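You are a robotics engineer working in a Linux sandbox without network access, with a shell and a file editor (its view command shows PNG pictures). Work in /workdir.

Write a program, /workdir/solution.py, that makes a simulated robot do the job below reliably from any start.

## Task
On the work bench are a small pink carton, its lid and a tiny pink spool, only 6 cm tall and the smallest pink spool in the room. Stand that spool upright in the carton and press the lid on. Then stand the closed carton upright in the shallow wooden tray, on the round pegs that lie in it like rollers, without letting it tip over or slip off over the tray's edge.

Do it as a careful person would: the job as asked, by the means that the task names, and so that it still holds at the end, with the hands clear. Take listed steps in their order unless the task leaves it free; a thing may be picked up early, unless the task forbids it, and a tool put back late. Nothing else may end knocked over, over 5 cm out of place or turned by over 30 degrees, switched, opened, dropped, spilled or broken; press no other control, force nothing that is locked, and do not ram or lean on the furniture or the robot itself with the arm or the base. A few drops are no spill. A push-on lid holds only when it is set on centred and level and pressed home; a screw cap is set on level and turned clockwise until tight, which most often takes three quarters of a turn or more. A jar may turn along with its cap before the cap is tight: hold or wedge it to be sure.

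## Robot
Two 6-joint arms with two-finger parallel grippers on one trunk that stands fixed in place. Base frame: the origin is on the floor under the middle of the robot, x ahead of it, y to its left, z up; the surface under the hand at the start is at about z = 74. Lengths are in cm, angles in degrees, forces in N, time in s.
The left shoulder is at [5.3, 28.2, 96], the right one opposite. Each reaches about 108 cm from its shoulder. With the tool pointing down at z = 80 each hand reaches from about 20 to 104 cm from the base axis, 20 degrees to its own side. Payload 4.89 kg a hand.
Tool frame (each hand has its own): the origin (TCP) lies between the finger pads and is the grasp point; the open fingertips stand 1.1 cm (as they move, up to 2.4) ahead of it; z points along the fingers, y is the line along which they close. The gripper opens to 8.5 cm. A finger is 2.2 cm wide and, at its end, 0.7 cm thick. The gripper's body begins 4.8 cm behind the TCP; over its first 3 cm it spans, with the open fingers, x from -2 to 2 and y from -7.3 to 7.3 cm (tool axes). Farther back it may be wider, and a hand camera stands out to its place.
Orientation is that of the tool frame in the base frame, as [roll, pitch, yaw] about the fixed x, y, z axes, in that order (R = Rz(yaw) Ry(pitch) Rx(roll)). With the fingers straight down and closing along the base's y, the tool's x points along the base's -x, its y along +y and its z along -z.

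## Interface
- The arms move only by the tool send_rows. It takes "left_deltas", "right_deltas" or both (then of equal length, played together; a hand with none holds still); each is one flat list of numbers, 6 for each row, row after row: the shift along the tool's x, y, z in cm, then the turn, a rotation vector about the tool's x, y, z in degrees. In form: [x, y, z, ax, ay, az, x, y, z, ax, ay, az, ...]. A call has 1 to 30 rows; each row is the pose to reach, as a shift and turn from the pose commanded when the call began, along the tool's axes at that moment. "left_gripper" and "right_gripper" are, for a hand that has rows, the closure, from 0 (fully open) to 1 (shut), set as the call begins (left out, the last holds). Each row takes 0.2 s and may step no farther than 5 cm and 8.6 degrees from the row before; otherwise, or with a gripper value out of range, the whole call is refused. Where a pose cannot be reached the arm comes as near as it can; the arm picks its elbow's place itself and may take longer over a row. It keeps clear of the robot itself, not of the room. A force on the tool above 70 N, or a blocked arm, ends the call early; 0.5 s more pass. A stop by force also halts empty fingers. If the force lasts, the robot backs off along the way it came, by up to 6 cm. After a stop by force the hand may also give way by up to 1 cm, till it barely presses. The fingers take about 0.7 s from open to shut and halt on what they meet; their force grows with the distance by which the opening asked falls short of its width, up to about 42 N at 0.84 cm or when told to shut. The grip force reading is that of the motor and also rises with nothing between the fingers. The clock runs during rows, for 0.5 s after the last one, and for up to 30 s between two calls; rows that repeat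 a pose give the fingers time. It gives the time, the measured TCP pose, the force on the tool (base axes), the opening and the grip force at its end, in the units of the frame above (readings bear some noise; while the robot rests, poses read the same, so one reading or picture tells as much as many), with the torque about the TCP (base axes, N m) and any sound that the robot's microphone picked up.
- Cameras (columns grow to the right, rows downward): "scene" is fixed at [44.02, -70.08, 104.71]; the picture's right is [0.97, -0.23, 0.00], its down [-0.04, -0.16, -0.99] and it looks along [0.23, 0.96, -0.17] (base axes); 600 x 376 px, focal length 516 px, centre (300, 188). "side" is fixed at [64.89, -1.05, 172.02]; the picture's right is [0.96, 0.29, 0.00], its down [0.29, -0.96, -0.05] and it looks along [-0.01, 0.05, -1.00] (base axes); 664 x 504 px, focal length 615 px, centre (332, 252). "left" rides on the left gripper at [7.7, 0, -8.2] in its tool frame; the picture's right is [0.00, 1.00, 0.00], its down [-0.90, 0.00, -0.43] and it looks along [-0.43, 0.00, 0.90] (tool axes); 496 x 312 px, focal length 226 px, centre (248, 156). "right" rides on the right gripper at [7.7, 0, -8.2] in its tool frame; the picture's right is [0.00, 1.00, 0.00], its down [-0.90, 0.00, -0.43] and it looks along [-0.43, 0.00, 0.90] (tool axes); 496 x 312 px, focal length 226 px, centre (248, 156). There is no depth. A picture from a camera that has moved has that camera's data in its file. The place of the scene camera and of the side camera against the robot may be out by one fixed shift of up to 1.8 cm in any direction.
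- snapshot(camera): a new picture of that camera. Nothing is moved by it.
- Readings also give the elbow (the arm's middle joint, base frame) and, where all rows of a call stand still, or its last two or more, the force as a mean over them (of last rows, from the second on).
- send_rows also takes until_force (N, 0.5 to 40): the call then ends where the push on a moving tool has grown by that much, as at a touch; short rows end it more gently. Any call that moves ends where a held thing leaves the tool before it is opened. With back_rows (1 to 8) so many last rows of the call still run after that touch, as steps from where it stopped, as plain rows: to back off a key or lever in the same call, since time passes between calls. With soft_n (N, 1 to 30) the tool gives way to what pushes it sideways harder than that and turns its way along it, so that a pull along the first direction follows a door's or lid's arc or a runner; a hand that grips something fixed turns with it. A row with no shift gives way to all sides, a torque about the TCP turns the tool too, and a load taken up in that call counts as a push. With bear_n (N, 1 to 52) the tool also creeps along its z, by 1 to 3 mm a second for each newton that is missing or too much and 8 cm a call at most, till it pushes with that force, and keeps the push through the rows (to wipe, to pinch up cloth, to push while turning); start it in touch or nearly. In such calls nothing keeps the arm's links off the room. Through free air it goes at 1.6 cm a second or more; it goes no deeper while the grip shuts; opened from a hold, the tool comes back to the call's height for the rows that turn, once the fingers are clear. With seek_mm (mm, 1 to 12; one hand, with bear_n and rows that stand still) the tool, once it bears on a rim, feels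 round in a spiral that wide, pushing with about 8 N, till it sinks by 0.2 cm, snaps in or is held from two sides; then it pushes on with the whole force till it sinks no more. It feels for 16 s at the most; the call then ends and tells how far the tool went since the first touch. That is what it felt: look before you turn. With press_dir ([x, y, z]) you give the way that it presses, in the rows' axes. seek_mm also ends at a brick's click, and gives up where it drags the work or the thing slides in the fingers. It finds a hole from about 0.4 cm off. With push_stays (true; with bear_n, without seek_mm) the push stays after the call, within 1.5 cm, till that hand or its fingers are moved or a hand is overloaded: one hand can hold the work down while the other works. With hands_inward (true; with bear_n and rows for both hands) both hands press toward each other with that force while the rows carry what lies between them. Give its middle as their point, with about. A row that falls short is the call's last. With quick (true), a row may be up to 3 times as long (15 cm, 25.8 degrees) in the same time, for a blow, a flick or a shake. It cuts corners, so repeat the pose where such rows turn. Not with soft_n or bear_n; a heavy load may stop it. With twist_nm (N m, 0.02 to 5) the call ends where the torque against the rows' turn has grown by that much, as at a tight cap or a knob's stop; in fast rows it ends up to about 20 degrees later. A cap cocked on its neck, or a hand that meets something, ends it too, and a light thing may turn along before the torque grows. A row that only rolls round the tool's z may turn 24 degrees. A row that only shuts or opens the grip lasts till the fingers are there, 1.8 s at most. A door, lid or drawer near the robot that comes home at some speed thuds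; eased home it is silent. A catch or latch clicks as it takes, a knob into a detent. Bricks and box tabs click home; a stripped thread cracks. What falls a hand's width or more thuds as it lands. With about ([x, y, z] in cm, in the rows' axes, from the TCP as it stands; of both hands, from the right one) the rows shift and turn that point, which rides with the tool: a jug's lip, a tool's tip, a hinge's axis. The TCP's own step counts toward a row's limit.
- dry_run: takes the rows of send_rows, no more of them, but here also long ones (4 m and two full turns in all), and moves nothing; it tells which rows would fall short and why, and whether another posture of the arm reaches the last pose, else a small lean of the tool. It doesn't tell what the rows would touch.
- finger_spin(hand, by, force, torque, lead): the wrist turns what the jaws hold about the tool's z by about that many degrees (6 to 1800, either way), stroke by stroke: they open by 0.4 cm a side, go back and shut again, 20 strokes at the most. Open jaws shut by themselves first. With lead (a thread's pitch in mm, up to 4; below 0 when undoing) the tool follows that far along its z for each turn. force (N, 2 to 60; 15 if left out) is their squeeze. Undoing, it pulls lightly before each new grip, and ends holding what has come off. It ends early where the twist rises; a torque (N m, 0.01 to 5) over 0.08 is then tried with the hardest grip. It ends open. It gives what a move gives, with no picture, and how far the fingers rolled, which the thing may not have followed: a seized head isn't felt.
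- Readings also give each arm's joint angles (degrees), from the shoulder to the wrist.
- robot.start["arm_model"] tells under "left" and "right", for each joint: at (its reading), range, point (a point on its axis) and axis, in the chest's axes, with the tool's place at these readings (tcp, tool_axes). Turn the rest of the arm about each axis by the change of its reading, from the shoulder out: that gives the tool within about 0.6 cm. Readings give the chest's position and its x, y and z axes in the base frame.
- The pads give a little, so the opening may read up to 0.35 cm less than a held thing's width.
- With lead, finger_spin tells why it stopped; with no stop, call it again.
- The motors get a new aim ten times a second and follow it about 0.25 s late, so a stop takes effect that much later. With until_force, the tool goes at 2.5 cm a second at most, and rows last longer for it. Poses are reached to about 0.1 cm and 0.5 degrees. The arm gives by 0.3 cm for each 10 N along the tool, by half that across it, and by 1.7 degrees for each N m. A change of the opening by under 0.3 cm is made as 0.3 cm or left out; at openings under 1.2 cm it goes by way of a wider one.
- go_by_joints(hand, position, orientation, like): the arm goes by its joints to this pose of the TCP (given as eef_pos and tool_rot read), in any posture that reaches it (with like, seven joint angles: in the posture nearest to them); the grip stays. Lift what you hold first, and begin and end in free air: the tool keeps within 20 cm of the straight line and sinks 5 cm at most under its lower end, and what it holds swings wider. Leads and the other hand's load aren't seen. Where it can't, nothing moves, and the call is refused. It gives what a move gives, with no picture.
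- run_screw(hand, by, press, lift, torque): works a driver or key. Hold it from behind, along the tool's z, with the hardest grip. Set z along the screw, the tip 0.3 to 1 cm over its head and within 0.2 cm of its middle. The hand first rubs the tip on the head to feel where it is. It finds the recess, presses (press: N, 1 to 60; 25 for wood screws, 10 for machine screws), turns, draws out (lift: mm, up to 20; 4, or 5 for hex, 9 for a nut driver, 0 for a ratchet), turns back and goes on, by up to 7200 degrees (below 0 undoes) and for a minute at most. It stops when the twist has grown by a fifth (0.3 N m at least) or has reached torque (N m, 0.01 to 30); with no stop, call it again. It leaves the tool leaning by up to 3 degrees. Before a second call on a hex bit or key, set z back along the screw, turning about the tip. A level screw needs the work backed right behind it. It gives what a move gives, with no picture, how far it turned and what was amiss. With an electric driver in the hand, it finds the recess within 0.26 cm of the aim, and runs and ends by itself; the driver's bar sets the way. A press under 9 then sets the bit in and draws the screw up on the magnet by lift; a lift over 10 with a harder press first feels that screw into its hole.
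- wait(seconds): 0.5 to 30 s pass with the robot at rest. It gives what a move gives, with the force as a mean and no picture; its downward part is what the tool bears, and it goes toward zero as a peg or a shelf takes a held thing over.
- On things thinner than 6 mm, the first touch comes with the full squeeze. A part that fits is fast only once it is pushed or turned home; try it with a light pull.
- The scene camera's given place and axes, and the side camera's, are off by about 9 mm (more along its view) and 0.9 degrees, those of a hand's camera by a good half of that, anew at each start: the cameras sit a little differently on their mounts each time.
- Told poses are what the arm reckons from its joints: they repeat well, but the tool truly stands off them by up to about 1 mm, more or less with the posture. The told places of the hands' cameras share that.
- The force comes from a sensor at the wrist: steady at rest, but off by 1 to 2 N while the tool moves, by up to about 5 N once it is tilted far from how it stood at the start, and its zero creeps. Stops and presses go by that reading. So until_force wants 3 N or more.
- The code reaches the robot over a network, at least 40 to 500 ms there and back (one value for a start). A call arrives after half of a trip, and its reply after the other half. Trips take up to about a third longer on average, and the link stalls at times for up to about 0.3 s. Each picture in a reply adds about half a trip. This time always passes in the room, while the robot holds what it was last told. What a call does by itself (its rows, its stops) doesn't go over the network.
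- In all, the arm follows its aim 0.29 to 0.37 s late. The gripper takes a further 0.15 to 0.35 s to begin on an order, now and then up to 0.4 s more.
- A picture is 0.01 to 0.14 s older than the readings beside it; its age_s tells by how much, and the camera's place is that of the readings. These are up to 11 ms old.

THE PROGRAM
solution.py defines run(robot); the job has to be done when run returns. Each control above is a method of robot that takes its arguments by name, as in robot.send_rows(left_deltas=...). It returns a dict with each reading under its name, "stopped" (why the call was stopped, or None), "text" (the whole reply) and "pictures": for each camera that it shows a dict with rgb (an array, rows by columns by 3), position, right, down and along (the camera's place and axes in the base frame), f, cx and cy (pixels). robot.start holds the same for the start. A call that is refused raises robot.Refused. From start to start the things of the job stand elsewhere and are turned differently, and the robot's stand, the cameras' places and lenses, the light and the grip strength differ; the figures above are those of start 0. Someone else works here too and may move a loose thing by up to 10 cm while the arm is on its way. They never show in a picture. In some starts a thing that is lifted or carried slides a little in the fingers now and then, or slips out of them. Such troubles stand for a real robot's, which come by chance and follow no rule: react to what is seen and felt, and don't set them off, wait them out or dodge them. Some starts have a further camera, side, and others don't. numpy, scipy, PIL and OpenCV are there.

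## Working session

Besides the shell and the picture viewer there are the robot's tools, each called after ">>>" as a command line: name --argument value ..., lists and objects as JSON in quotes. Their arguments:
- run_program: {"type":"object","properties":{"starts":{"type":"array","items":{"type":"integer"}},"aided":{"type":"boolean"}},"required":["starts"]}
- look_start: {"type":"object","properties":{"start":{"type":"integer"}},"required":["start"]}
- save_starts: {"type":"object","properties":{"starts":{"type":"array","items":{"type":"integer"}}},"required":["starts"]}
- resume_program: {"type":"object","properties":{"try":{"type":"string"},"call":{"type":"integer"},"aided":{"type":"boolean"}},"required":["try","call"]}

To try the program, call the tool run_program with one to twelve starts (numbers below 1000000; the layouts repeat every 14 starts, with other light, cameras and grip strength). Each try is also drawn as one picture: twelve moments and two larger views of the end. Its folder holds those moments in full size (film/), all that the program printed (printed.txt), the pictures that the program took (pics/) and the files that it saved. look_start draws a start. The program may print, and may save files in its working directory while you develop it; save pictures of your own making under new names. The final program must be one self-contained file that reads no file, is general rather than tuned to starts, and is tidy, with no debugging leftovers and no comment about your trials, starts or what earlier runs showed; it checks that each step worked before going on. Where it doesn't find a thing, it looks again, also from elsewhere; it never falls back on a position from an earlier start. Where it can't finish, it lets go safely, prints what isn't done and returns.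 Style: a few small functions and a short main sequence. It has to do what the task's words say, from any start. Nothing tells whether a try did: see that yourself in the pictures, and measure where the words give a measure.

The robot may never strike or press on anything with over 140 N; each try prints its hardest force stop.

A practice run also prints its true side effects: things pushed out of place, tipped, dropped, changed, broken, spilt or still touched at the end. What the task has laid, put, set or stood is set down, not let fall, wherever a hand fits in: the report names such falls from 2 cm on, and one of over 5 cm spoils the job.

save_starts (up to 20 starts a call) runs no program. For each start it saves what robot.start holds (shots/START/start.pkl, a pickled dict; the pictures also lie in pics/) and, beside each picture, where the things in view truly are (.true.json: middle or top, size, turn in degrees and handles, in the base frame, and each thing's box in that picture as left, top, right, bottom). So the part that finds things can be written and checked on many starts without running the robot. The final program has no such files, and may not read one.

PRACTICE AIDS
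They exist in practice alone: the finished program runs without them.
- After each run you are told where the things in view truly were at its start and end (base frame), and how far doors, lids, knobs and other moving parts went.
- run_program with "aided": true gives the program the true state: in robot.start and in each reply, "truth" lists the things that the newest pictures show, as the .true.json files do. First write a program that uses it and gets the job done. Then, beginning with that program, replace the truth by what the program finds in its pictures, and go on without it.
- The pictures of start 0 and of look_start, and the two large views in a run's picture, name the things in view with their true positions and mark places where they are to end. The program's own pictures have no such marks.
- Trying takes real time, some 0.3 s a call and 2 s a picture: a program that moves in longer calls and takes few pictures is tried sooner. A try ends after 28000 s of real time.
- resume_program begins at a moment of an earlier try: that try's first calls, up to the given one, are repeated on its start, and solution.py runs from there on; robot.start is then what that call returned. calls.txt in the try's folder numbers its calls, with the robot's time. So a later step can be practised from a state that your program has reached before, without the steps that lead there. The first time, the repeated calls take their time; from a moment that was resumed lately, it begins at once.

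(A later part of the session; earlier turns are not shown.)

>>> run_program --starts '[29,30,31,32,33,34,35,36,37,38,39,40]'

```text
start 29: the program ran to its end; ended at 163 s after 112 calls; force stops 0; side effects: none; picture: runs/013_start29/film.png
truly, at the start (base frame, cm): yarn spool middle [62.6, 4.2, 76.8], turned -17.0 degrees; label box top [48.8, -16.3, 74.4], turned 165.0 degrees; label box middle [48.8, -16.3, 77.4], turned 165.0 degrees; peg tray top [81.5, 17.5, 74.5], turned -90.0 degrees; pencil middle [80.0, -31.5, 74.4], turned -2.0 degrees; old warp slip middle [76.5, -22.5, 74.0], its own corners [[73.3, -15.9, 74.0], [72.2, -28.5, 74.0], [79.7, -29.2, 74.0], [80.8, -16.5, 74.0]], 100% lying open; box lid middle [60.0, -13.0, 74.6], turned -90.0 degrees; woven sample middle [82.7, -45.2, 74.1], its own corners [[72.1, -34.4, 74.2], [72.6, -56.1, 74.1], [92.6, -55.7, 74.1], [92.1, -34.0, 74.1]], 100% lying open; start ring middle [72.8, 28.7, 74.3], turned -90.0 degrees; warp card middle [76.0, -8.0, 74.0], turned -86.0 degrees; zero key middle [79.2, 6.9, 77.5], slid to -0.0 (shut 0.0, open 0.4); spare peg middle [81.5, 20.3, 75.3], turned -90.0 degrees
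truly, at the end (base frame, cm): yarn spool middle [81.3, 18.7, 79.3], turned 11.0 degrees; label box top [81.2, 18.7, 76.4], turned 180.0 degrees; label box middle [81.2, 18.7, 79.4], turned 180.0 degrees; peg tray top [81.5, 17.5, 74.5], turned -90.0 degrees; box lid middle [81.2, 18.7, 82.4], turned 179.0 degrees; spare peg middle [81.5, 14.3, 75.3], turned -90.0 degrees; spare peg middle [81.5, 17.3, 75.3], turned -90.0 degrees; zero key middle [79.2, 6.9, 77.5], slid to -0.0 (shut 0.0, open 0.4); peg tray middle [81.5, 17.5, 75.4], turned -90.0 degrees; spare peg middle [81.5, 20.3, 75.3], turned -90.0 degrees; count key middle [79.2, 3.5, 77.5], slid to -0.0 (shut 0.0, open 0.4); end counter middle [78.0, 5.0, 75.7], turned -90.0 degrees; warp cone middle [100.0, 22.0, 82.0], turned -90.0 degrees; start ring middle [72.8, 28.7, 74.3], turned -90.0 degrees; warp card middle [76.0, -8.0, 74.0], turned -86.0 degrees; yarn cone middle [112.5, 19.0, 81.0], turned -90.0 degrees
truly, parts that move: zero key slides from 0 (shut) to 4 (open) mm: -0 at the start, -0 to -0 on the way, -0 at the end; count key slides from 0 (shut) to 4 (open) mm: -0 at the start, -0 to -0 on the way, -0 at the end; tool drawer slides from 0 (shut) to 300 (open) mm: 0 at the start, 0 to 0 on the way, 0 at the end; shuttle drawer slides from 0 (shut) to 300 (open) mm: 0 at the start, 0 to 0 on the way, 0 at the end
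done

start 30: the program ran to its end; ended at 187 s after 108 calls; force stops 0; side effects: none; picture: runs/013_start30/film.png
truly, at the start (base frame, cm): yarn spool middle [58.6, 19.0, 76.8], turned 103.0 degrees; label box top [53.4, -12.5, 74.4], turned 169.0 degrees; label box middle [53.4, -12.5, 77.4], turned 169.0 degrees; peg tray top [86.5, 17.5, 74.5], turned -90.0 degrees; box lid middle [65.0, -13.0, 74.6], turned -90.0 degrees; old warp slip middle [81.5, -22.5, 74.0], its own corners [[78.3, -15.9, 74.0], [77.2, -28.5, 74.0], [84.7, -29.2, 74.0], [85.8, -16.5, 74.0]], 100% lying open; pencil middle [85.0, -31.5, 74.4], turned -2.0 degrees; warp card middle [81.0, -8.0, 74.0], turned -86.0 degrees; start ring middle [77.8, 28.7, 74.3], turned -90.0 degrees; count key middle [84.2, 3.5, 77.5], slid to -0.0 (shut 0.0, open 0.4); end counter middle [83.0, 5.0, 75.7], turned -90.0 degrees; zero key middle [84.2, 6.9, 77.5], slid to -0.0 (shut 0.0, open 0.4); woven sample middle [87.7, -45.2, 74.1], its own corners [[77.1, -34.4, 74.2], [77.6, -56.1, 74.1], [97.6, -55.7, 74.1], [97.1, -34.0, 74.1]], 100% lying open; spare peg middle [86.5, 20.3, 75.3], turned -90.0 degrees; spare peg middle [86.5, 17.3, 75.3], turned -90.0 degrees; peg tray middle [86.5, 17.5, 75.4], turned -90.0 degrees
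truly, at the end (base frame, cm): yarn spool middle [86.2, 18.8, 79.3], turned 101.0 degrees; label box top [86.2, 18.9, 76.4], turned 180.0 degrees; label box middle [86.2, 18.9, 79.4], turned 180.0 degrees; peg tray top [86.5, 17.5, 74.5], turned -90.0 degrees; box lid middle [86.2, 18.9, 82.4], turned 180.0 degrees; spare peg middle [86.5, 14.3, 75.3], turned -90.0 degrees; spare peg middle [86.5, 17.3, 75.3], turned -90.0 degrees; zero key middle [84.2, 6.9, 77.5], slid to -0.0 (shut 0.0, open 0.4); peg tray middle [86.5, 17.5, 75.4], turned -90.0 degrees; spare peg middle [86.5, 20.3, 75.3], turned -90.0 degrees; count key middle [84.2, 3.5, 77.5], slid to -0.0 (shut 0.0, open 0.4); end counter middle [83.0, 5.0, 75.7], turned -90.0 degrees; warp cone middle [105.0, 22.0, 82.0], turned -90.0 degrees; start ring middle [77.8, 28.7, 74.3], turned -90.0 degrees; warp card middle [81.0, -8.0, 74.0], turned -86.0 degrees; yarn cone middle [117.5, 19.0, 81.0], turned -90.0 degrees
truly, parts that move: count key slides from 0 (shut) to 4 (open) mm: -0 at the start, -0 to -0 on the way, -0 at the end; zero key slides from 0 (shut) to 4 (open) mm: -0 at the start, -0 to -0 on the way, -0 at the end; tool drawer slides from 0 (shut) to 300 (open) mm: 0 at the start, 0 to 0 on the way, 0 at the end; shuttle drawer slides from 0 (shut) to 300 (open) mm: 0 at the start, 0 to 0 on the way, 0 at the end
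done

start 31: the program ran to its end; ended at 186 s after 108 calls; force stops 0; side effects: none; picture: runs/013_start31/film.png
truly, at the start (base frame, cm): yarn spool middle [59.5, 18.3, 76.8], turned -9.0 degrees; label box top [65.4, -2.3, 74.4], turned 44.0 degrees; label box middle [65.4, -2.3, 77.4], turned 44.0 degrees; peg tray top [86.5, 17.5, 74.5], turned -90.0 degrees; box lid middle [65.0, -13.0, 74.6], turned -90.0 degrees; start ring middle [77.8, 28.7, 74.3], turned -90.0 degrees; spare peg middle [86.5, 20.3, 75.3], turned -90.0 degrees; spare peg middle [86.5, 17.3, 75.3], turned -90.0 degrees; old warp slip middle [81.5, -22.5, 74.0], its own corners [[78.3, -15.9, 74.0], [77.2, -28.5, 74.0], [84.7, -29.2, 74.0], [85.8, -16.5, 74.0]], 100% lying open; peg tray middle [86.5, 17.5, 75.4], turned -90.0 degrees; spare peg middle [86.5, 14.3, 75.3], turned -90.0 degrees; warp card middle [81.0, -8.0, 74.0], turned -86.0 degrees; zero key middle [84.2, 6.9, 77.5], slid to -0.0 (shut 0.0, open 0.4)
truly, at the end (base frame, cm): yarn spool middle [86.4, 18.9, 79.3], turned -11.0 degrees; label box top [86.2, 18.8, 76.4], turned 0.0 degrees; label box middle [86.2, 18.8, 79.4], turned 0.0 degrees; peg tray top [86.5, 17.5, 74.5], turned -90.0 degrees; box lid middle [86.2, 18.8, 82.4], turned 180.0 degrees; spare peg middle [86.5, 14.3, 75.3], turned -90.0 degrees; spare peg middle [86.5, 17.3, 75.3], turned -90.0 degrees; zero key middle [84.2, 6.9, 77.5], slid to -0.0 (shut 0.0, open 0.4); peg tray middle [86.5, 17.5, 75.4], turned -90.0 degrees; spare peg middle [86.5, 20.3, 75.3], turned -90.0 degrees; count key middle [84.2, 3.5, 77.5], slid to -0.0 (shut 0.0, open 0.4); end counter middle [83.0, 5.0, 75.7], turned -90.0 degrees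; warp cone middle [105.0, 22.0, 82.0], turned -90.0 degrees; start ring middle [77.8, 28.7, 74.3], turned -90.0 degrees; warp card middle [81.0, -8.0, 74.0], turned -86.0 degrees; yarn cone middle [117.5, 19.0, 81.0], turned -90.0 degrees
truly, parts that move: zero key slides from 0 (shut) to 4 (open) mm: -0 at the start, -0 to -0 on the way, -0 at the end; count key slides from 0 (shut) to 4 (open) mm: -0 at the start, -0 to -0 on the way, -0 at the end; tool drawer slides from 0 (shut) to 300 (open) mm: 0 at the start, 0 to 0 on the way, 0 at the end; shuttle drawer slides from 0 (shut) to 300 (open) mm: 0 at the start, 0 to 0 on the way, 0 at the end
done

start 32: the program ran to its end; ended at 193 s after 124 calls; force stops 0; side effects: yarn spool tipped; picture: runs/013_start32/film.png
truly, at the start (base frame, cm): yarn spool middle [68.8, 4.8, 76.8], turned -19.0 degrees; label box top [57.3, -25.1, 74.4], turned 88.0 degrees; label box middle [57.3, -25.1, 77.4], turned 88.0 degrees; peg tray top [91.5, 12.5, 74.5], turned -90.0 degrees; start ring middle [82.8, 23.7, 74.3], turned -90.0 degrees; box lid middle [70.0, -18.0, 74.6], turned -90.0 degrees; spare peg middle [91.5, 15.3, 75.3], turned -90.0 degrees; zero key middle [89.2, 1.9, 77.5], slid to -0.0 (shut 0.0, open 0.4); spare peg middle [91.5, 12.3, 75.3], turned -90.0 degrees; peg tray middle [91.5, 12.5, 75.4], turned -90.0 degrees; spare peg middle [91.5, 9.3, 75.3], turned -90.0 degrees; old warp slip middle [86.5, -27.5, 74.0], its own corners [[83.3, -20.9, 74.0], [82.2, -33.5, 74.0], [89.7, -34.2, 74.0], [90.8, -21.5, 74.0]], 100% lying open; end counter middle [88.0, 0.0, 75.7], turned -90.0 degrees; count key middle [89.2, -1.5, 77.5], slid to -0.0 (shut 0.0, open 0.4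); pencil middle [90.0, -36.5, 74.4], turned -2.0 degrees; shuttle drawer middle [73.6, 25.7, 62.6], slid to 0.0 (shut 0.0, open 30.0)
truly, at the end (base frame, cm): yarn spool middle [61.1, -26.9, 75.4], turned 1.0 degrees; label box top [61.3, -32.2, 74.4], turned 91.0 degrees; label box middle [61.3, -32.2, 77.4], turned 91.0 degrees; peg tray top [91.5, 12.5, 74.5], turned -90.0 degrees; box lid middle [70.0, -18.0, 74.6], turned -90.0 degrees; count key middle [89.2, -1.5, 77.5], slid to -0.0 (shut 0.0, open 0.4); zero key middle [89.2, 1.9, 77.5], slid to -0.0 (shut 0.0, open 0.4); warp card middle [86.0, -13.0, 74.0], turned -86.0 degrees; end counter middle [88.0, 0.0, 75.7], turned -90.0 degrees; old warp slip middle [86.5, -27.5, 74.0], its own corners [[83.3, -20.9, 74.0], [82.2, -33.5, 74.0], [89.7, -34.2, 74.0], [90.8, -21.5, 74.0]], 100% lying open; spare peg middle [91.5, 9.3, 75.3], turned -90.0 degrees; spare peg middle [91.5, 12.3, 75.3], turned -90.0 degrees; peg tray middle [91.5, 12.5, 75.4], turned -90.0 degrees; spare peg middle [91.5, 15.3, 75.3], turned -90.0 degrees
truly, parts that move: zero key slides from 0 (shut) to 4 (open) mm: -0 at the start, -0 to -0 on the way, -0 at the end; count key slides from 0 (shut) to 4 (open) mm: -0 at the start, -0 to -0 on the way, -0 at the end; shuttle drawer slides from 0 (shut) to 300 (open) mm: 0 at the start, 0 to 0 on the way, 0 at the end; tool drawer slides from 0 (shut) to 300 (open) mm: 0 at the start, 0 to 0 on the way, 0 at the end
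stand_spool: a pose is out of reach
stand_spool: a pose is out of reach
stand_spool: a pose is out of reach
not done: stand_spool

start 33: the program ran to its end; ended at 151 s after 104 calls; force stops 0; side effects: none; picture: runs/013_start33/film.png
truly, at the start (base frame, cm): yarn spool middle [62.9, 36.6, 76.8], turned 18.0 degrees; label box top [74.9, 3.6, 74.4], turned -74.0 degrees; label box middle [74.9, 3.6, 77.4], turned -74.0 degrees; peg tray top [86.5, 17.5, 74.5], turned -90.0 degrees; box lid middle [65.0, -13.0, 74.6], turned -90.0 degrees; start ring middle [77.8, 28.7, 74.3], turned -90.0 degrees; spare peg middle [86.5, 20.3, 75.3], turned -90.0 degrees; spare peg middle [86.5, 17.3, 75.3], turned -90.0 degrees; peg tray middle [86.5, 17.5, 75.4], turned -90.0 degrees; spare peg middle [86.5, 14.3, 75.3], turned -90.0 degrees; warp card middle [81.0, -8.0, 74.0], turned -86.0 degrees; old warp slip middle [81.5, -22.5, 74.0], its own corners [[78.3, -15.9, 74.0], [77.2, -28.5, 74.0], [84.7, -29.2, 74.0], [85.8, -16.5, 74.0]], 100% lying open; zero key middle [84.2, 6.9, 77.5], slid to -0.0 (shut 0.0, open 0.4); shuttle drawer middle [68.6, 30.7, 62.6], slid to 0.0 (shut 0.0, open 30.0); warp yarn middle [91.9, 46.5, 74.2]; end counter middle [83.0, 5.0, 75.7], turned -90.0 degrees
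truly, at the end (base frame, cm): yarn spool middle [86.3, 18.9, 79.3], turned -161.0 degrees; label box top [86.3, 18.9, 76.4], turned -180.0 degrees; label box middle [86.3, 18.9, 79.4], turned -180.0 degrees; peg tray top [86.5, 17.5, 74.5], turned -90.0 degrees; box lid middle [86.3, 18.9, 82.4], turned 180.0 degrees; spare peg middle [86.5, 14.3, 75.3], turned -90.0 degrees; spare peg middle [86.5, 17.3, 75.3], turned -90.0 degrees; zero key middle [84.2, 6.9, 77.5], slid to -0.0 (shut 0.0, open 0.4); peg tray middle [86.5, 17.5, 75.4], turned -90.0 degrees; spare peg middle [86.5, 20.3, 75.3], turned -90.0 degrees; count key middle [84.2, 3.5, 77.5], slid to -0.0 (shut 0.0, open 0.4); end counter middle [83.0, 5.0, 75.7], turned -90.0 degrees; warp cone middle [105.0, 22.0, 82.0], turned -90.0 degrees; start ring middle [77.8, 28.7, 74.3], turned -90.0 degrees; warp card middle [81.0, -8.0, 74.0], turned -86.0 degrees; yarn cone middle [117.5, 19.0, 81.0], turned -90.0 degrees
truly, parts that move: zero key slides from 0 (shut) to 4 (open) mm: -0 at the start, -0 to -0 on the way, -0 at the end; shuttle drawer slides from 0 (shut) to 300 (open) mm: 0 at the start, 0 to 0 on the way, 0 at the end; count key slides from 0 (shut) to 4 (open) mm: -0 at the start, -0 to -0 on the way, -0 at the end; tool drawer slides from 0 (shut) to 300 (open) mm: 0 at the start, 0 to 0 on the way, 0 at the end
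done

start 34: the program ran to its end; ended at 158 s after 108 calls; force stops 0; side effects: none; picture: runs/013_start34/film.png
truly, at the start (base frame, cm): yarn spool middle [62.6, 32.6, 76.8], turned 73.0 degrees; label box top [75.3, 6.3, 74.4], turned -4.0 degrees; label box middle [75.3, 6.3, 77.4], turned -4.0 degrees; peg tray top [86.5, 17.5, 74.5], turned -90.0 degrees; start ring middle [77.8, 28.7, 74.3], turned -90.0 degrees; box lid middle [65.0, -13.0, 74.6], turned -90.0 degrees; spare peg middle [86.5, 20.3, 75.3], turned -90.0 degrees; shuttle drawer middle [68.6, 30.7, 62.6], slid to 0.0 (shut 0.0, open 30.0); spare peg middle [86.5, 17.3, 75.3], turned -90.0 degrees; peg tray middle [86.5, 17.5, 75.4], turned -90.0 degrees; spare peg middle [86.5, 14.3, 75.3], turned -90.0 degrees; warp yarn middle [91.9, 46.5, 74.2]; zero key middle [84.2, 6.9, 77.5], slid to -0.0 (shut 0.0, open 0.4); warp card middle [81.0, -8.0, 74.0], turned -86.0 degrees; old warp slip middle [81.5, -22.5, 74.0], its own corners [[78.3, -15.9, 74.0], [77.2, -28.5, 74.0], [84.7, -29.2, 74.0], [85.8, -16.5, 74.0]], 100% lying open; end counter middle [83.0, 5.0, 75.7], turned -90.0 degrees
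truly, at the end (base frame, cm): yarn spool middle [86.5, 18.7, 79.3], turned 75.0 degrees; label box top [86.3, 18.7, 76.4], turned 0.0 degrees; label box middle [86.3, 18.7, 79.4], turned 0.0 degrees; peg tray top [86.5, 17.5, 74.5], turned -90.0 degrees; box lid middle [86.3, 18.7, 82.4], turned -180.0 degrees; spare peg middle [86.5, 14.3, 75.3], turned -90.0 degrees; zero key middle [84.2, 6.9, 77.5], slid to -0.0 (shut 0.0, open 0.4); spare peg middle [86.5, 17.3, 75.3], turned -90.0 degrees; peg tray middle [86.5, 17.5, 75.4], turned -90.0 degrees; spare peg middle [86.5, 20.3, 75.3], turned -90.0 degrees; count key middle [84.2, 3.5, 77.5], slid to -0.0 (shut 0.0, open 0.4); end counter middle [83.0, 5.0, 75.7], turned -90.0 degrees; warp cone middle [105.0, 22.0, 82.0], turned -90.0 degrees; start ring middle [77.8, 28.7, 74.3], turned -90.0 degrees; warp card middle [81.0, -8.0, 74.0], turned -86.0 degrees; yarn cone middle [117.5, 19.0, 81.0], turned -90.0 degrees
truly, parts that move: shuttle drawer slides from 0 (shut) to 300 (open) mm: 0 at the start, 0 to 0 on the way, 0 at the end; zero key slides from 0 (shut) to 4 (open) mm: -0 at the start, -0 to -0 on the way, -0 at the end; count key slides from 0 (shut) to 4 (open) mm: -0 at the start, -0 to -0 on the way, -0 at the end; tool drawer slides from 0 (shut) to 300 (open) mm: 0 at the start, 0 to 0 on the way, 0 at the end
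done

start 35: the program ran to its end; ended at 193 s after 106 calls; force stops 0; side effects: none; picture: runs/013_start35/film.png
truly, at the start (base frame, cm): yarn spool middle [57.1, 5.5, 76.8], turned 172.0 degrees; label box top [48.9, -9.8, 74.4], turned -26.0 degrees; label box middle [48.9, -9.8, 77.4], turned -26.0 degrees; peg tray top [81.5, 17.5, 74.5], turned -90.0 degrees; pencil middle [80.0, -31.5, 74.4], turned -2.0 degrees; old warp slip middle [76.5, -22.5, 74.0], its own corners [[73.3, -15.9, 74.0], [72.2, -28.5, 74.0], [79.7, -29.2, 74.0], [80.8, -16.5, 74.0]], 100% lying open; start ring middle [72.8, 28.7, 74.3], turned -90.0 degrees; zero key middle [79.2, 6.9, 77.5], slid to -0.0 (shut 0.0, open 0.4); box lid middle [60.0, -13.0, 74.6], turned -90.0 degrees; count key middle [79.2, 3.5, 77.5], slid to -0.0 (shut 0.0, open 0.4); end counter middle [78.0, 5.0, 75.7], turned -90.0 degrees; spare peg middle [81.5, 17.3, 75.3], turned -90.0 degrees; spare peg middle [81.5, 14.3, 75.3], turned -90.0 degrees; spare peg middle [81.5, 20.3, 75.3], turned -90.0 degrees; peg tray middle [81.5, 17.5, 75.4], turned -90.0 degrees; woven sample middle [82.7, -45.2, 74.1], its own corners [[72.1, -34.4, 74.2], [72.6, -56.1, 74.1], [92.6, -55.7, 74.1], [92.1, -34.0, 74.1]], 100% lying open
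truly, at the end (base frame, cm): yarn spool middle [81.2, 18.7, 79.3], turned 22.0 degrees; label box top [81.3, 18.7, 76.4], turned 180.0 degrees; label box middle [81.3, 18.7, 79.4], turned 180.0 degrees; peg tray top [81.5, 17.5, 74.5], turned -90.0 degrees; box lid middle [81.3, 18.7, 82.4], turned 180.0 degrees; spare peg middle [81.5, 14.3, 75.3], turned -90.0 degrees; spare peg middle [81.5, 17.3, 75.3], turned -90.0 degrees; zero key middle [79.2, 6.9, 77.5], slid to -0.0 (shut 0.0, open 0.4); peg tray middle [81.5, 17.5, 75.4], turned -90.0 degrees; spare peg middle [81.5, 20.3, 75.3], turned -90.0 degrees; count key middle [79.2, 3.5, 77.5], slid to -0.0 (shut 0.0, open 0.4); end counter middle [78.0, 5.0, 75.7], turned -90.0 degrees; warp cone middle [100.0, 22.0, 82.0], turned -90.0 degrees; start ring middle [72.8, 28.7, 74.3], turned -90.0 degrees; warp card middle [76.0, -8.0, 74.0], turned -86.0 degrees; yarn cone middle [112.5, 19.0, 81.0], turned -90.0 degrees
truly, parts that move: zero key slides from 0 (shut) to 4 (open) mm: -0 at the start, -0 to -0 on the way, -0 at the end; count key slides from 0 (shut) to 4 (open) mm: -0 at the start, -0 to -0 on the way, -0 at the end; shuttle drawer slides from 0 (shut) to 300 (open) mm: 0 at the start, 0 to 0 on the way, 0 at the end
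done

start 36: the program ran to its end; ended at 161 s after 109 calls; force stops 0; side effects: none; picture: runs/013_start36/film.png
truly, at the start (base frame, cm): yarn spool middle [64.8, 20.0, 76.8], turned -39.0 degrees; label box top [53.0, -24.2, 74.4], turned -59.0 degrees; label box middle [53.0, -24.2, 77.4], turned -59.0 degrees; peg tray top [86.5, 12.5, 74.5], turned -90.0 degrees; box lid middle [65.0, -18.0, 74.6], turned -90.0 degrees; start ring middle [77.8, 23.7, 74.3], turned -90.0 degrees; zero key middle [84.2, 1.9, 77.5], slid to -0.0 (shut 0.0, open 0.4); old warp slip middle [81.5, -27.5, 74.0], its own corners [[78.3, -20.9, 74.0], [77.2, -33.5, 74.0], [84.7, -34.2, 74.0], [85.8, -21.5, 74.0]], 100% lying open; count key middle [84.2, -1.5, 77.5], slid to -0.0 (shut 0.0, open 0.4); end counter middle [83.0, 0.0, 75.7], turned -90.0 degrees; warp card middle [81.0, -13.0, 74.0], turned -86.0 degrees; spare peg middle [86.5, 12.3, 75.3], turned -90.0 degrees; spare peg middle [86.5, 9.3, 75.3], turned -90.0 degrees; spare peg middle [86.5, 15.3, 75.3], turned -90.0 degrees; peg tray middle [86.5, 12.5, 75.4], turned -90.0 degrees
truly, at the end (base frame, cm): yarn spool middle [86.3, 13.9, 79.3], turned 143.0 degrees; label box top [86.3, 13.8, 76.4], turned -180.0 degrees; label box middle [86.3, 13.8, 79.4], turned -180.0 degrees; peg tray top [86.5, 12.5, 74.5], turned -90.0 degrees; box lid middle [86.3, 13.8, 82.4], turned -180.0 degrees; spare peg middle [86.5, 9.3, 75.3], turned -90.0 degrees; spare peg middle [86.5, 12.3, 75.3], turned -90.0 degrees; zero key middle [84.2, 1.9, 77.5], slid to -0.0 (shut 0.0, open 0.4); peg tray middle [86.5, 12.5, 75.4], turned -90.0 degrees; spare peg middle [86.5, 15.3, 75.3], turned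 -90.0 degrees; count key middle [84.2, -1.5, 77.5], slid to -0.0 (shut 0.0, open 0.4); end counter middle [83.0, 0.0, 75.7], turned -90.0 degrees; warp cone middle [105.0, 17.0, 82.0], turned -90.0 degrees; start ring middle [77.8, 23.7, 74.3], turned -90.0 degrees; warp card middle [81.0, -13.0, 74.0], turned -86.0 degrees; yarn cone middle [117.0, 2.5, 81.0], turned -90.0 degrees
truly, parts that move: zero key slides from 0 (shut) to 4 (open) mm: -0 at the start, -0 to -0 on the way, -0 at the end; count key slides from 0 (shut) to 4 (open) mm: -0 at the start, -0 to -0 on the way, -0 at the end; tool drawer slides from 0 (shut) to 300 (open) mm: 0 at the start, 0 to 0 on the way, 0 at the end; shuttle drawer slides from 0 (shut) to 300 (open) mm: 0 at the start, 0 to 0 on the way, 0 at the end
done

start 37: the program ran to its end; ended at 173 s after 114 calls; force stops 0; side effects: none; picture: runs/013_start37/film.png
truly, at the start (base frame, cm): yarn spool middle [52.7, 0.3, 76.8], turned -173.0 degrees; label box top [54.6, -7.0, 74.4], turned -76.0 degrees; label box middle [54.6, -7.0, 77.4], turned -76.0 degrees; peg tray top [86.5, 17.5, 74.5], turned -90.0 degrees; box lid middle [65.0, -13.0, 74.6], turned -90.0 degrees; old warp slip middle [81.5, -22.5, 74.0], its own corners [[78.3, -15.9, 74.0], [77.2, -28.5, 74.0], [84.7, -29.2, 74.0], [85.8, -16.5, 74.0]], 100% lying open; pencil middle [85.0, -31.5, 74.4], turned -2.0 degrees; start ring middle [77.8, 28.7, 74.3], turned -90.0 degrees; tool drawer middle [68.6, -36.8, 62.6], slid to 0.0 (shut 0.0, open 30.0); warp card middle [81.0, -8.0, 74.0], turned -86.0 degrees; woven sample middle [87.7, -45.2, 74.1], its own corners [[77.1, -34.4, 74.2], [77.6, -56.1, 74.1], [97.6,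 -55.7, 74.1], [97.1, -34.0, 74.1]], 100% lying open; spare peg middle [86.5, 20.3, 75.3], turned -90.0 degrees; spare peg middle [86.5, 17.3, 75.3], turned -90.0 degrees; peg tray middle [86.5, 17.5, 75.4], turned -90.0 degrees; zero key middle [84.2, 6.9, 77.5], slid to -0.0 (shut 0.0, open 0.4); spare peg middle [86.5, 14.3, 75.3], turned -90.0 degrees
truly, at the end (base frame, cm): yarn spool middle [86.3, 18.9, 79.3], turned 35.0 degrees; label box top [86.4, 18.9, 76.4], turned 180.0 degrees; label box middle [86.4, 18.9, 79.4], turned 180.0 degrees; peg tray top [86.5, 17.5, 74.5], turned -90.0 degrees; box lid middle [86.4, 18.9, 82.4], turned 180.0 degrees; spare peg middle [86.5, 14.3, 75.3], turned -90.0 degrees; spare peg middle [86.5, 17.3, 75.3], turned -90.0 degrees; zero key middle [84.2, 6.9, 77.5], slid to -0.0 (shut 0.0, open 0.4); peg tray middle [86.5, 17.5, 75.4], turned -90.0 degrees; spare peg middle [86.5, 20.3, 75.3], turned -90.0 degrees; count key middle [84.2, 3.5, 77.5], slid to -0.0 (shut 0.0, open 0.4); end counter middle [83.0, 5.0, 75.7], turned -90.0 degrees; warp cone middle [105.0, 22.0, 82.0], turned -90.0 degrees; start ring middle [77.8, 28.7, 74.3], turned -90.0 degrees; warp card middle [81.0, -8.0, 74.0], turned -86.0 degrees; yarn cone middle [117.5, 19.0, 81.0], turned -90.0 degrees
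truly, parts that move: tool drawer slides from 0 (shut) to 300 (open) mm: 0 at the start, 0 to 0 on the way, 0 at the end; zero key slides from 0 (shut) to 4 (open) mm: -0 at the start, -0 to -0 on the way, -0 at the end; shuttle drawer slides from 0 (shut) to 300 (open) mm: 0 at the start, 0 to 0 on the way, 0 at the end; count key slides from 0 (shut) to 4 (open) mm: -0 at the start, -0 to -0 on the way, -0 at the end
done

start 38: the program ran to its end; ended at 171 s after 115 calls; force stops 0; side effects: none; picture: runs/013_start38/film.png
truly, at the start (base frame, cm): yarn spool middle [65.3, 10.3, 76.8], turned 2.0 degrees; label box top [74.9, 6.0, 74.4], turned 38.0 degrees; label box middle [74.9, 6.0, 77.4], turned 38.0 degrees; peg tray top [86.5, 17.5, 74.5], turned -90.0 degrees; box lid middle [65.0, -13.0, 74.6], turned -90.0 degrees; old warp slip middle [81.5, -22.5, 74.0], its own corners [[78.3, -15.9, 74.0], [77.2, -28.5, 74.0], [84.7, -29.2, 74.0], [85.8, -16.5, 74.0]], 100% lying open; warp card middle [81.0, -8.0, 74.0], turned -86.0 degrees; start ring middle [77.8, 28.7, 74.3], turned -90.0 degrees; pencil middle [85.0, -31.5, 74.4], turned -2.0 degrees; count key middle [84.2, 3.5, 77.5], slid to -0.0 (shut 0.0, open 0.4); end counter middle [83.0, 5.0, 75.7], turned -90.0 degrees; zero key middle [84.2, 6.9, 77.5], slid to -0.0 (shut 0.0, open 0.4); shuttle drawer middle [68.6, 30.7, 62.6], slid to 0.0 (shut 0.0, open 30.0); spare peg middle [86.5, 20.3, 75.3], turned -90.0 degrees; spare peg middle [86.5, 17.3, 75.3], turned -90.0 degrees; peg tray middle [86.5, 17.5, 75.4], turned -90.0 degrees
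truly, at the end (base frame, cm): yarn spool middle [86.5, 18.9, 79.3], turned 3.0 degrees; label box top [86.3, 18.9, 76.4], turned 0.0 degrees; label box middle [86.3, 18.9, 79.4], turned 0.0 degrees; peg tray top [86.5, 17.5, 74.5], turned -90.0 degrees; box lid middle [86.3, 18.9, 82.4], turned 180.0 degrees; spare peg middle [86.5, 14.3, 75.3], turned -90.0 degrees; spare peg middle [86.5, 17.3, 75.3], turned -90.0 degrees; zero key middle [84.2, 6.9, 77.5], slid to -0.0 (shut 0.0, open 0.4); peg tray middle [86.5, 17.5, 75.4], turned -90.0 degrees; spare peg middle [86.5, 20.3, 75.3], turned -90.0 degrees; count key middle [84.2, 3.5, 77.5], slid to -0.0 (shut 0.0, open 0.4); end counter middle [83.0, 5.0, 75.7], turned -90.0 degrees; warp cone middle [105.0, 22.0, 82.0], turned -90.0 degrees; start ring middle [77.8, 28.7, 74.3], turned -90.0 degrees; warp card middle [81.0, -8.0, 74.0], turned -86.0 degrees; yarn cone middle [117.0, 7.5, 81.0], turned -90.0 degrees
truly, parts that move: count key slides from 0 (shut) to 4 (open) mm: -0 at the start, -0 to -0 on the way, -0 at the end; zero key slides from 0 (shut) to 4 (open) mm: -0 at the start, -0 to -0 on the way, -0 at the end; shuttle drawer slides from 0 (shut) to 300 (open) mm: 0 at the start, 0 to 0 on the way, 0 at the end
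done

start 39: the program ran to its end; ended at 175 s after 117 calls; force stops 0; side effects: none; picture: runs/013_start39/film.png
truly, at the start (base frame, cm): yarn spool middle [66.7, 9.9, 76.8], turned 51.0 degrees; label box top [52.4, 3.8, 74.4], turned 39.0 degrees; label box middle [52.4, 3.8, 77.4], turned 39.0 degrees; peg tray top [86.5, 22.5, 74.5], turned -90.0 degrees; pencil middle [85.0, -26.5, 74.4], turned -2.0 degrees; old warp slip middle [81.5, -17.5, 74.0], its own corners [[78.3, -10.9, 74.0], [77.2, -23.5, 74.0], [84.7, -24.2, 74.0], [85.8, -11.5, 74.0]], 100% lying open; woven sample middle [87.7, -40.2, 74.1], its own corners [[77.1, -29.4, 74.2], [77.6, -51.1, 74.1], [97.6, -50.7, 74.1], [97.1, -29.0, 74.1]], 100% lying open; box lid middle [65.0, -8.0, 74.6], turned -90.0 degrees; start ring middle [77.8, 33.7, 74.3], turned -90.0 degrees; tool drawer middle [68.6, -31.8, 62.6], slid to 0.0 (shut 0.0, open 30.0); warp card middle [81.0, -3.0, 74.0], turned -86.0 degrees; shuttle drawer middle [68.6, 35.7, 62.6], slid to 0.0 (shut 0.0, open 30.0); spare peg middle [86.5, 25.3, 75.3], turned -90.0 degrees; spare peg middle [86.5, 22.3, 75.3], turned -90.0 degrees; peg tray middle [86.5, 22.5, 75.4], turned -90.0 degrees
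truly, at the end (base frame, cm): yarn spool middle [86.4, 24.0, 79.3], turned 51.0 degrees; label box top [86.4, 23.9, 76.4], turned 0.0 degrees; label box middle [86.4, 23.9, 79.4], turned 0.0 degrees; peg tray top [86.5, 22.5, 74.5], turned -90.0 degrees; box lid middle [86.4, 23.9, 82.4], turned 180.0 degrees; spare peg middle [86.5, 19.3, 75.3], turned -90.0 degrees; spare peg middle [86.5, 22.3, 75.3], turned -90.0 degrees; zero key middle [84.2, 11.9, 77.5], slid to -0.0 (shut 0.0, open 0.4); peg tray middle [86.5, 22.5, 75.4], turned -90.0 degrees; spare peg middle [86.5, 25.3, 75.3], turned -90.0 degrees; count key middle [84.2, 8.5, 77.5], slid to -0.0 (shut 0.0, open 0.4); end counter middle [83.0, 10.0, 75.7], turned -90.0 degrees; warp cone middle [105.0, 27.0, 82.0], turned -90.0 degrees; start ring middle [77.8, 33.7, 74.3], turned -90.0 degrees; warp card middle [81.0, -3.0, 74.0], turned -86.0 degrees; yarn cone middle [117.5, 24.0, 81.0], turned -90.0 degrees
truly, parts that move: tool drawer slides from 0 (shut) to 300 (open) mm: 0 at the start, 0 to 0 on the way, 0 at the end; shuttle drawer slides from 0 (shut) to 300 (open) mm: 0 at the start, 0 to 0 on the way, 0 at the end; zero key slides from 0 (shut) to 4 (open) mm: -0 at the start, -0 to -0 on the way, -0 at the end; count key slides from 0 (shut) to 4 (open) mm: -0 at the start, -0 to -0 on the way, -0 at the end
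done

start 40: the program ran to its end; ended at 189 s after 107 calls; force stops 0; side effects: none; picture: runs/013_start40/film.png
truly, at the start (base frame, cm): yarn spool middle [67.1, 16.9, 76.8], turned 109.0 degrees; label box top [67.8, -3.4, 74.4], turned 155.0 degrees; label box middle [67.8, -3.4, 77.4], turned 155.0 degrees; peg tray top [86.5, 17.5, 74.5], turned -90.0 degrees; old warp slip middle [81.5, -22.5, 74.0], its own corners [[78.3, -15.9, 74.0], [77.2, -28.5, 74.0], [84.7, -29.2, 74.0], [85.8, -16.5, 74.0]], 100% lying open; box lid middle [65.0, -13.0, 74.6], turned -90.0 degrees; pencil middle [85.0, -31.5, 74.4], turned -2.0 degrees; start ring middle [77.8, 28.7, 74.3], turned -90.0 degrees; woven sample middle [87.7, -45.2, 74.1], its own corners [[77.1, -34.4, 74.2], [77.6, -56.1, 74.1], [97.6, -55.7, 74.1], [97.1, -34.0, 74.1]], 100% lying open; warp card middle [81.0, -8.0, 74.0], turned -86.0 degrees; spare peg middle [86.5, 20.3, 75.3], turned -90.0 degrees; zero key middle [84.2, 6.9, 77.5], slid to -0.0 (shut 0.0, open 0.4); spare peg middle [86.5, 17.3, 75.3], turned -90.0 degrees; peg tray middle [86.5, 17.5, 75.4], turned -90.0 degrees; tool drawer middle [68.6, -36.8, 62.6], slid to 0.0 (shut 0.0, open 30.0); spare peg middle [86.5, 14.3, 75.3], turned -90.0 degrees
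truly, at the end (base frame, cm): yarn spool middle [86.4, 18.7, 79.3], turned -71.0 degrees; label box top [86.4, 18.8, 76.4], turned 1.0 degrees; label box middle [86.4, 18.8, 79.4], turned 1.0 degrees; peg tray top [86.5, 17.5, 74.5], turned -90.0 degrees; box lid middle [86.4, 18.8, 82.4], turned -180.0 degrees; spare peg middle [86.5, 14.3, 75.3], turned -90.0 degrees; spare peg middle [86.5, 17.3, 75.3], turned -90.0 degrees; zero key middle [84.2, 6.9, 77.5], slid to -0.0 (shut 0.0, open 0.4); peg tray middle [86.5, 17.5, 75.4], turned -90.0 degrees; spare peg middle [86.5, 20.3, 75.3], turned -90.0 degrees; count key middle [84.2, 3.5, 77.5], slid to -0.0 (shut 0.0, open 0.4); end counter middle [83.0, 5.0, 75.7], turned -90.0 degrees; warp cone middle [105.0, 22.0, 82.0], turned -90.0 degrees; start ring middle [77.8, 28.7, 74.3], turned -90.0 degrees; warp card middle [81.0, -8.0, 74.0], turned -86.0 degrees; yarn cone middle [117.5, 19.0, 81.0], turned -90.0 degrees
truly, parts that move: zero key slides from 0 (shut) to 4 (open) mm: -0 at the start, -0 to -0 on the way, -0 at the end; tool drawer slides from 0 (shut) to 300 (open) mm: 0 at the start, 0 to 0 on the way, 0 at the end; count key slides from 0 (shut) to 4 (open) mm: -0 at the start, -0 to -0 on the way, -0 at the end; shuttle drawer slides from 0 (shut) to 300 (open) mm: 0 at the start, 0 to 0 on the way, 0 at the end
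done
```

```bash
cd /workdir && for k in 29 30 31 32 33 34 35 36 37 38 39 40; do echo "== $k"; grep -E "^cal 7[0-9]|^seat|^held|^press|^core|on pegs|##|^spool in" runs/013_start$k/notes.txt | cut -c1-120; done
```

```text
== 29
cal 73.92 0.8 [-0.16, 0.51, -1.03] [-0.06, 0.38, -0.29] [59.91, -13.04, 73.92]
held spool 0.98 [0.14, 0.02, -0.02] [0.08, 0.8, -0.1]
held spool 0.98 [-0.03, -0.01, -0.01] [0.08, -0.37, -0.09]
spool in False [-0.03, 0.0, 1.43]
core 7.659999847412109 [-0.1, -0.1]
held lid 1.0 [-0.02, -0.08, 0.03] [0.04, -0.11, 0.26]
held lid 1.0 [-0.0, 0.01, -0.05] [0.06, 0.15, -0.14]
seat (0, 0) -0.03
press 6.95 [0.2, 1.0, 3.4]
held closed carton 0.84 [-0.06, -0.03, 0.07] [0.16, -0.13, 0.15]
held closed carton 0.86 [0.0, -0.01, 0.06] [0.03, -0.23, -0.37]
on pegs True [-0.06, 0.04, -0.11]
## done
== 30
cal 74.02 0.83 [-0.36, 0.75, 0.09] [-0.35, -0.48, -0.34] [64.98, -12.99, 74.02]
held spool 0.98 [0.1, 0.06, -0.02] [-0.23, 0.64, 0.12]
held spool 0.98 [0.0, 0.02, -0.0] [-0.19, 0.05, 0.05]
spool in False [-0.08, 0.02, 1.48]
core 6.829999923706055 [-0.2, -0.1]
held lid 0.99 [-0.07, -0.07, 0.03] [0.09, 0.01, 0.21]
held lid 0.97 [0.02, -0.01, -0.03] [0.08, 0.21, -0.25]
seat (0, 0) -0.02
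press 6.98 [0.4, -0.5, 4.3]
held closed carton 0.79 [-0.02, -0.03, 0.07] [0.05, -0.04, 0.15]
held closed carton 0.87 [0.03, 0.04, 0.03] [0.04, -0.13, -0.43]
on pegs True [0.03, -0.07, -0.07]
## done
== 31
cal 74.01 0.76 [-0.21, -0.2, 0.24] [0.36, -0.09, 0.04] [64.91, -12.95, 74.01]
held spool 0.88 [0.19, -0.02, 0.01] [0.2, 1.69, -0.06]
held spool 0.87 [-0.07, 0.03, -0.03] [0.08, 0.01, -0.05]
spool in False [0.02, -0.02, 1.44]
core 7.53000020980835 [0.0, -0.1]
held lid 1.0 [0.04, -0.02, 0.11] [0.15, -0.02, 0.48]
held lid 0.99 [-0.04, -0.04, 0.02] [0.02, -0.38, -0.23]
seat (0, 0) -0.08
press 6.99 [-1.2, 0.7, 4.7]
held closed carton 0.97 [-0.09, 0.0, 0.18] [0.32, -0.13, -0.22]
held closed carton 0.98 [-0.0, -0.06, 0.01] [0.12, 0.05, -0.31]
on pegs True [-0.03, -0.01, -0.18]
## done
== 32
cal 74.05 0.93 [0.3, -0.4, -0.15] [-0.14, 0.68, 0.24] [69.98, -17.97, 74.05]
held spool 0.92 [0.21, -0.0, 0.03] [0.03, 1.75, -0.08]
held spool 0.95 [-0.1, -0.02, 0.06] [0.09, -0.54, -0.12]
held spool 0.89 [0.06, -0.01, -0.03] [0.03, 0.95, -0.03]
held spool 0.83 [0.01, 0.0, 0.01] [0.06, 0.09, -0.03]
held spool 0.77 [-0.03, 0.02, 0.01] [-0.06, 0.07, -0.07]
held spool 0.95 [-0.06, -0.03, 0.05] [0.07, -0.48, -0.04]
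## stand_spool: a pose is out of reach
## stand_spool: a pose is out of reach
## stand_spool: a pose is out of reach
## not done: stand_spool
== 33
cal 74.03 0.89 [-0.46, -0.01, -0.66] [0.12, -0.1, 0.11] [65.05, -13.0, 74.03]
held spool 0.93 [0.11, -0.05, 0.0] [0.2, 0.69, -0.11]
held spool 1.0 [-0.02, 0.02, 0.02] [0.15, -0.29, -0.02]
spool in False [-0.03, 0.01, 1.38]
core 6.75 [0.0, -0.1]
held lid 1.0 [-0.03, -0.02, 0.01] [0.08, -0.39, 0.03]
held lid 0.98 [0.03, -0.0, -0.04] [-0.04, 0.34, -0.18]
seat (0, 0) -0.02
press 6.95 [-0.5, 0.1, 6.0]
held closed carton 0.82 [-0.1, 0.06, 0.11] [-0.06, -0.34, -0.53]
held closed carton 0.81 [0.12, 0.07, 0.01] [0.14, 0.43, -0.34]
on pegs True [0.02, -0.09, -0.1]
## done
== 34
cal 73.91 0.95 [0.03, -0.3, -0.56] [0.06, -0.22, 0.01] [65.01, -12.92, 73.91]
held spool 0.87 [0.14, 0.01, 0.03] [-0.17, 1.08, 0.02]
held spool 0.9 [0.03, 0.01, 0.01] [-0.12, 0.67, -0.04]
spool in False [-0.03, -0.01, 1.31]
core 7.309999942779541 [-0.1, -0.2]
held lid 1.0 [0.04, -0.02, 0.02] [0.01, -0.41, 0.15]
held lid 1.0 [-0.02, 0.0, 0.01] [0.04, -0.26, -0.13]
seat (0, 0) -0.08
press 7.0 [0.4, -0.4, 3.2]
held closed carton 0.99 [-0.05, 0.01, 0.1] [0.2, -0.3, -0.43]
held closed carton 0.94 [0.03, 0.07, 0.04] [-0.02, 0.18, -0.38]
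on pegs True [0.0, -0.03, -0.17]
## done
== 35
cal 73.98 0.87 [-0.24, 0.03, -0.49] [-0.36, -0.67, -0.06] [60.0, -12.93, 73.98]
held spool 0.98 [0.16, 0.01, -0.01] [0.02, 1.66, -0.1]
held spool 0.75 [0.05, 0.01, -0.02] [0.14, 0.67, -0.09]
spool in False [-0.02, 0.04, 1.39]
core 9.899999618530273 [0.0, -0.1]
held lid 1.0 [0.02, 0.02, -0.07] [0.05, -0.44, -0.31]
held lid 1.0 [-0.0, 0.01, 0.01] [0.13, 0.3, -0.13]
seat (0, 0) -0.01
press 6.99 [0.6, 0.3, 3.2]
held closed carton 0.86 [-0.07, 0.02, 0.0] [0.0, -0.46, -0.01]
held closed carton 0.86 [0.06, -0.01, -0.05] [-0.14, -0.15, -0.33]
on pegs True [-0.06, -0.04, 0.04]
## done
== 36
cal 73.99 0.9 [0.44, 0.52, 0.6] [-0.15, -0.07, 0.09] [64.94, -18.01, 73.99]
held spool 0.96 [0.07, 0.05, -0.04] [-0.09, 0.98, -0.01]
held spool 0.95 [-0.01, -0.06, -0.01] [0.08, 0.22, 0.04]
spool in False [-0.03, 0.08, 1.36]
core 8.15999984741211 [0.0, 0.1]
held lid 1.0 [0.04, -0.05, -0.03] [-0.01, -0.32, -0.14]
held lid 0.99 [-0.05, 0.11, 0.09] [-0.01, -0.15, 0.13]
seat (0, 0) -0.07
press 7.0 [-1.2, 0.6, 2.6]
held closed carton 0.89 [-0.07, 0.05, 0.07] [-0.26, -0.56, 0.48]
held closed carton 0.87 [-0.05, 0.03, 0.05] [-0.05, -0.24, -0.38]
on pegs True [-0.02, -0.13, -0.12]
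## done
== 37
cal 74.01 0.97 [0.26, 0.14, -0.05] [0.18, 0.01, 0.02] [65.02, -12.94, 74.01]
held spool 0.88 [0.19, 0.02, -0.01] [0.1, 1.37, -0.03]
held spool 0.98 [0.04, 0.02, -0.01] [0.15, 0.44, -0.1]
spool in False [0.03, 0.05, 1.42]
core 7.349999904632568 [0.1, -0.1]
held lid 1.0 [-0.01, -0.04, -0.01] [0.1, -0.97, -0.09]
held lid 1.0 [0.04, -0.02, -0.02] [0.05, 0.19, 0.14]
seat (0, 0) 1.02
held lid 1.0 [0.02, 0.02, 0.01] [0.05, 0.06, -0.11]
seat (0, 0) 0.0
press 6.96 [0.3, 0.0, 4.0]
held closed carton 0.8 [-0.07, -0.03, 0.06] [-0.26, -0.59, 0.28]
held closed carton 0.81 [0.05, -0.01, 0.06] [0.1, 0.19, -0.07]
on pegs True [0.01, 0.09, -0.09]
## done
== 38
cal 74.09 0.94 [0.19, 0.19, 0.51] [0.63, -0.14, 0.08] [65.03, -13.04, 74.09]
held spool 0.75 [0.15, -0.04, 0.0] [0.08, 1.28, 0.03]
held spool 0.93 [-0.02, -0.0, -0.02] [0.09, 0.16, -0.03]
spool in False [-0.01, -0.07, 1.42]
core 7.21999979019165 [0.0, -0.1]
held lid 1.0 [-0.06, 0.05, 0.09] [0.24, 0.18, 0.09]
held lid 0.97 [0.04, 0.03, -0.02] [0.11, -0.37, -0.36]
seat (0, 0) 0.88
held lid 0.97 [-0.0, -0.03, 0.02] [0.05, 0.04, 0.07]
seat (0, 0) -0.08
press 6.96 [0.3, 0.3, 4.5]
held closed carton 0.99 [-0.08, -0.02, 0.22] [0.1, 0.03, -0.29]
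held closed carton 0.96 [0.02, 0.01, -0.03] [0.1, 0.07, 0.14]
on pegs True [0.01, 0.07, -0.19]
## done
== 39
cal 74.0 0.99 [0.74, -0.0, 1.58] [-0.13, -0.07, 0.02] [64.88, -8.01, 74.0]
held spool 0.84 [0.04, 0.02, 0.02] [-0.12, 0.59, -0.08]
held spool 0.89 [0.01, 0.04, 0.07] [-0.08, 0.28, 0.06]
spool in False [-0.0, -0.03, 1.32]
core 6.78000020980835 [0.0, -0.0]
held lid 1.0 [0.0, -0.03, 0.05] [0.08, 0.11, -0.18]
held lid 0.99 [-0.05, -0.01, 0.02] [-0.08, -0.03, -0.31]
seat (0, 0) 0.89
held lid 0.99 [0.06, -0.0, 0.05] [-0.02, -0.13, 0.11]
seat (0, 0) -0.14
press 6.98 [-0.3, 0.6, 5.1]
held closed carton 1.0 [-0.09, -0.05, 0.14] [-0.03, -0.24, -0.15]
held closed carton 0.96 [-0.01, -0.05, -0.01] [-0.0, 0.28, 0.11]
on pegs True [0.01, -0.07, -0.14]
## done
== 40
cal 74.0 0.98 [-0.07, 0.1, 0.49] [0.09, 0.22, -0.16] [64.98, -12.97, 74.0]
held spool 0.93 [0.11, 0.01, 0.01] [-0.19, 0.68, -0.01]
held spool 0.97 [-0.01, -0.07, 0.04] [-0.05, -0.06, -0.06]
spool in False [-0.01, -0.0, 1.28]
core 8.069999694824219 [0.0, -0.1]
held lid 1.0 [-0.04, 0.04, 0.01] [0.13, -0.36, 0.03]
held lid 0.97 [-0.01, -0.02, 0.07] [0.14, -0.39, -0.26]
seat (0, 0) -0.16
press 6.97 [-0.6, 0.6, 3.5]
held closed carton 0.98 [-0.06, 0.04, 0.13] [0.37, -0.29, -0.41]
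held closed carton 0.94 [0.02, -0.01, -0.02] [0.06, -0.01, -0.21]
on pegs True [0.02, -0.09, -0.06]
## done
```

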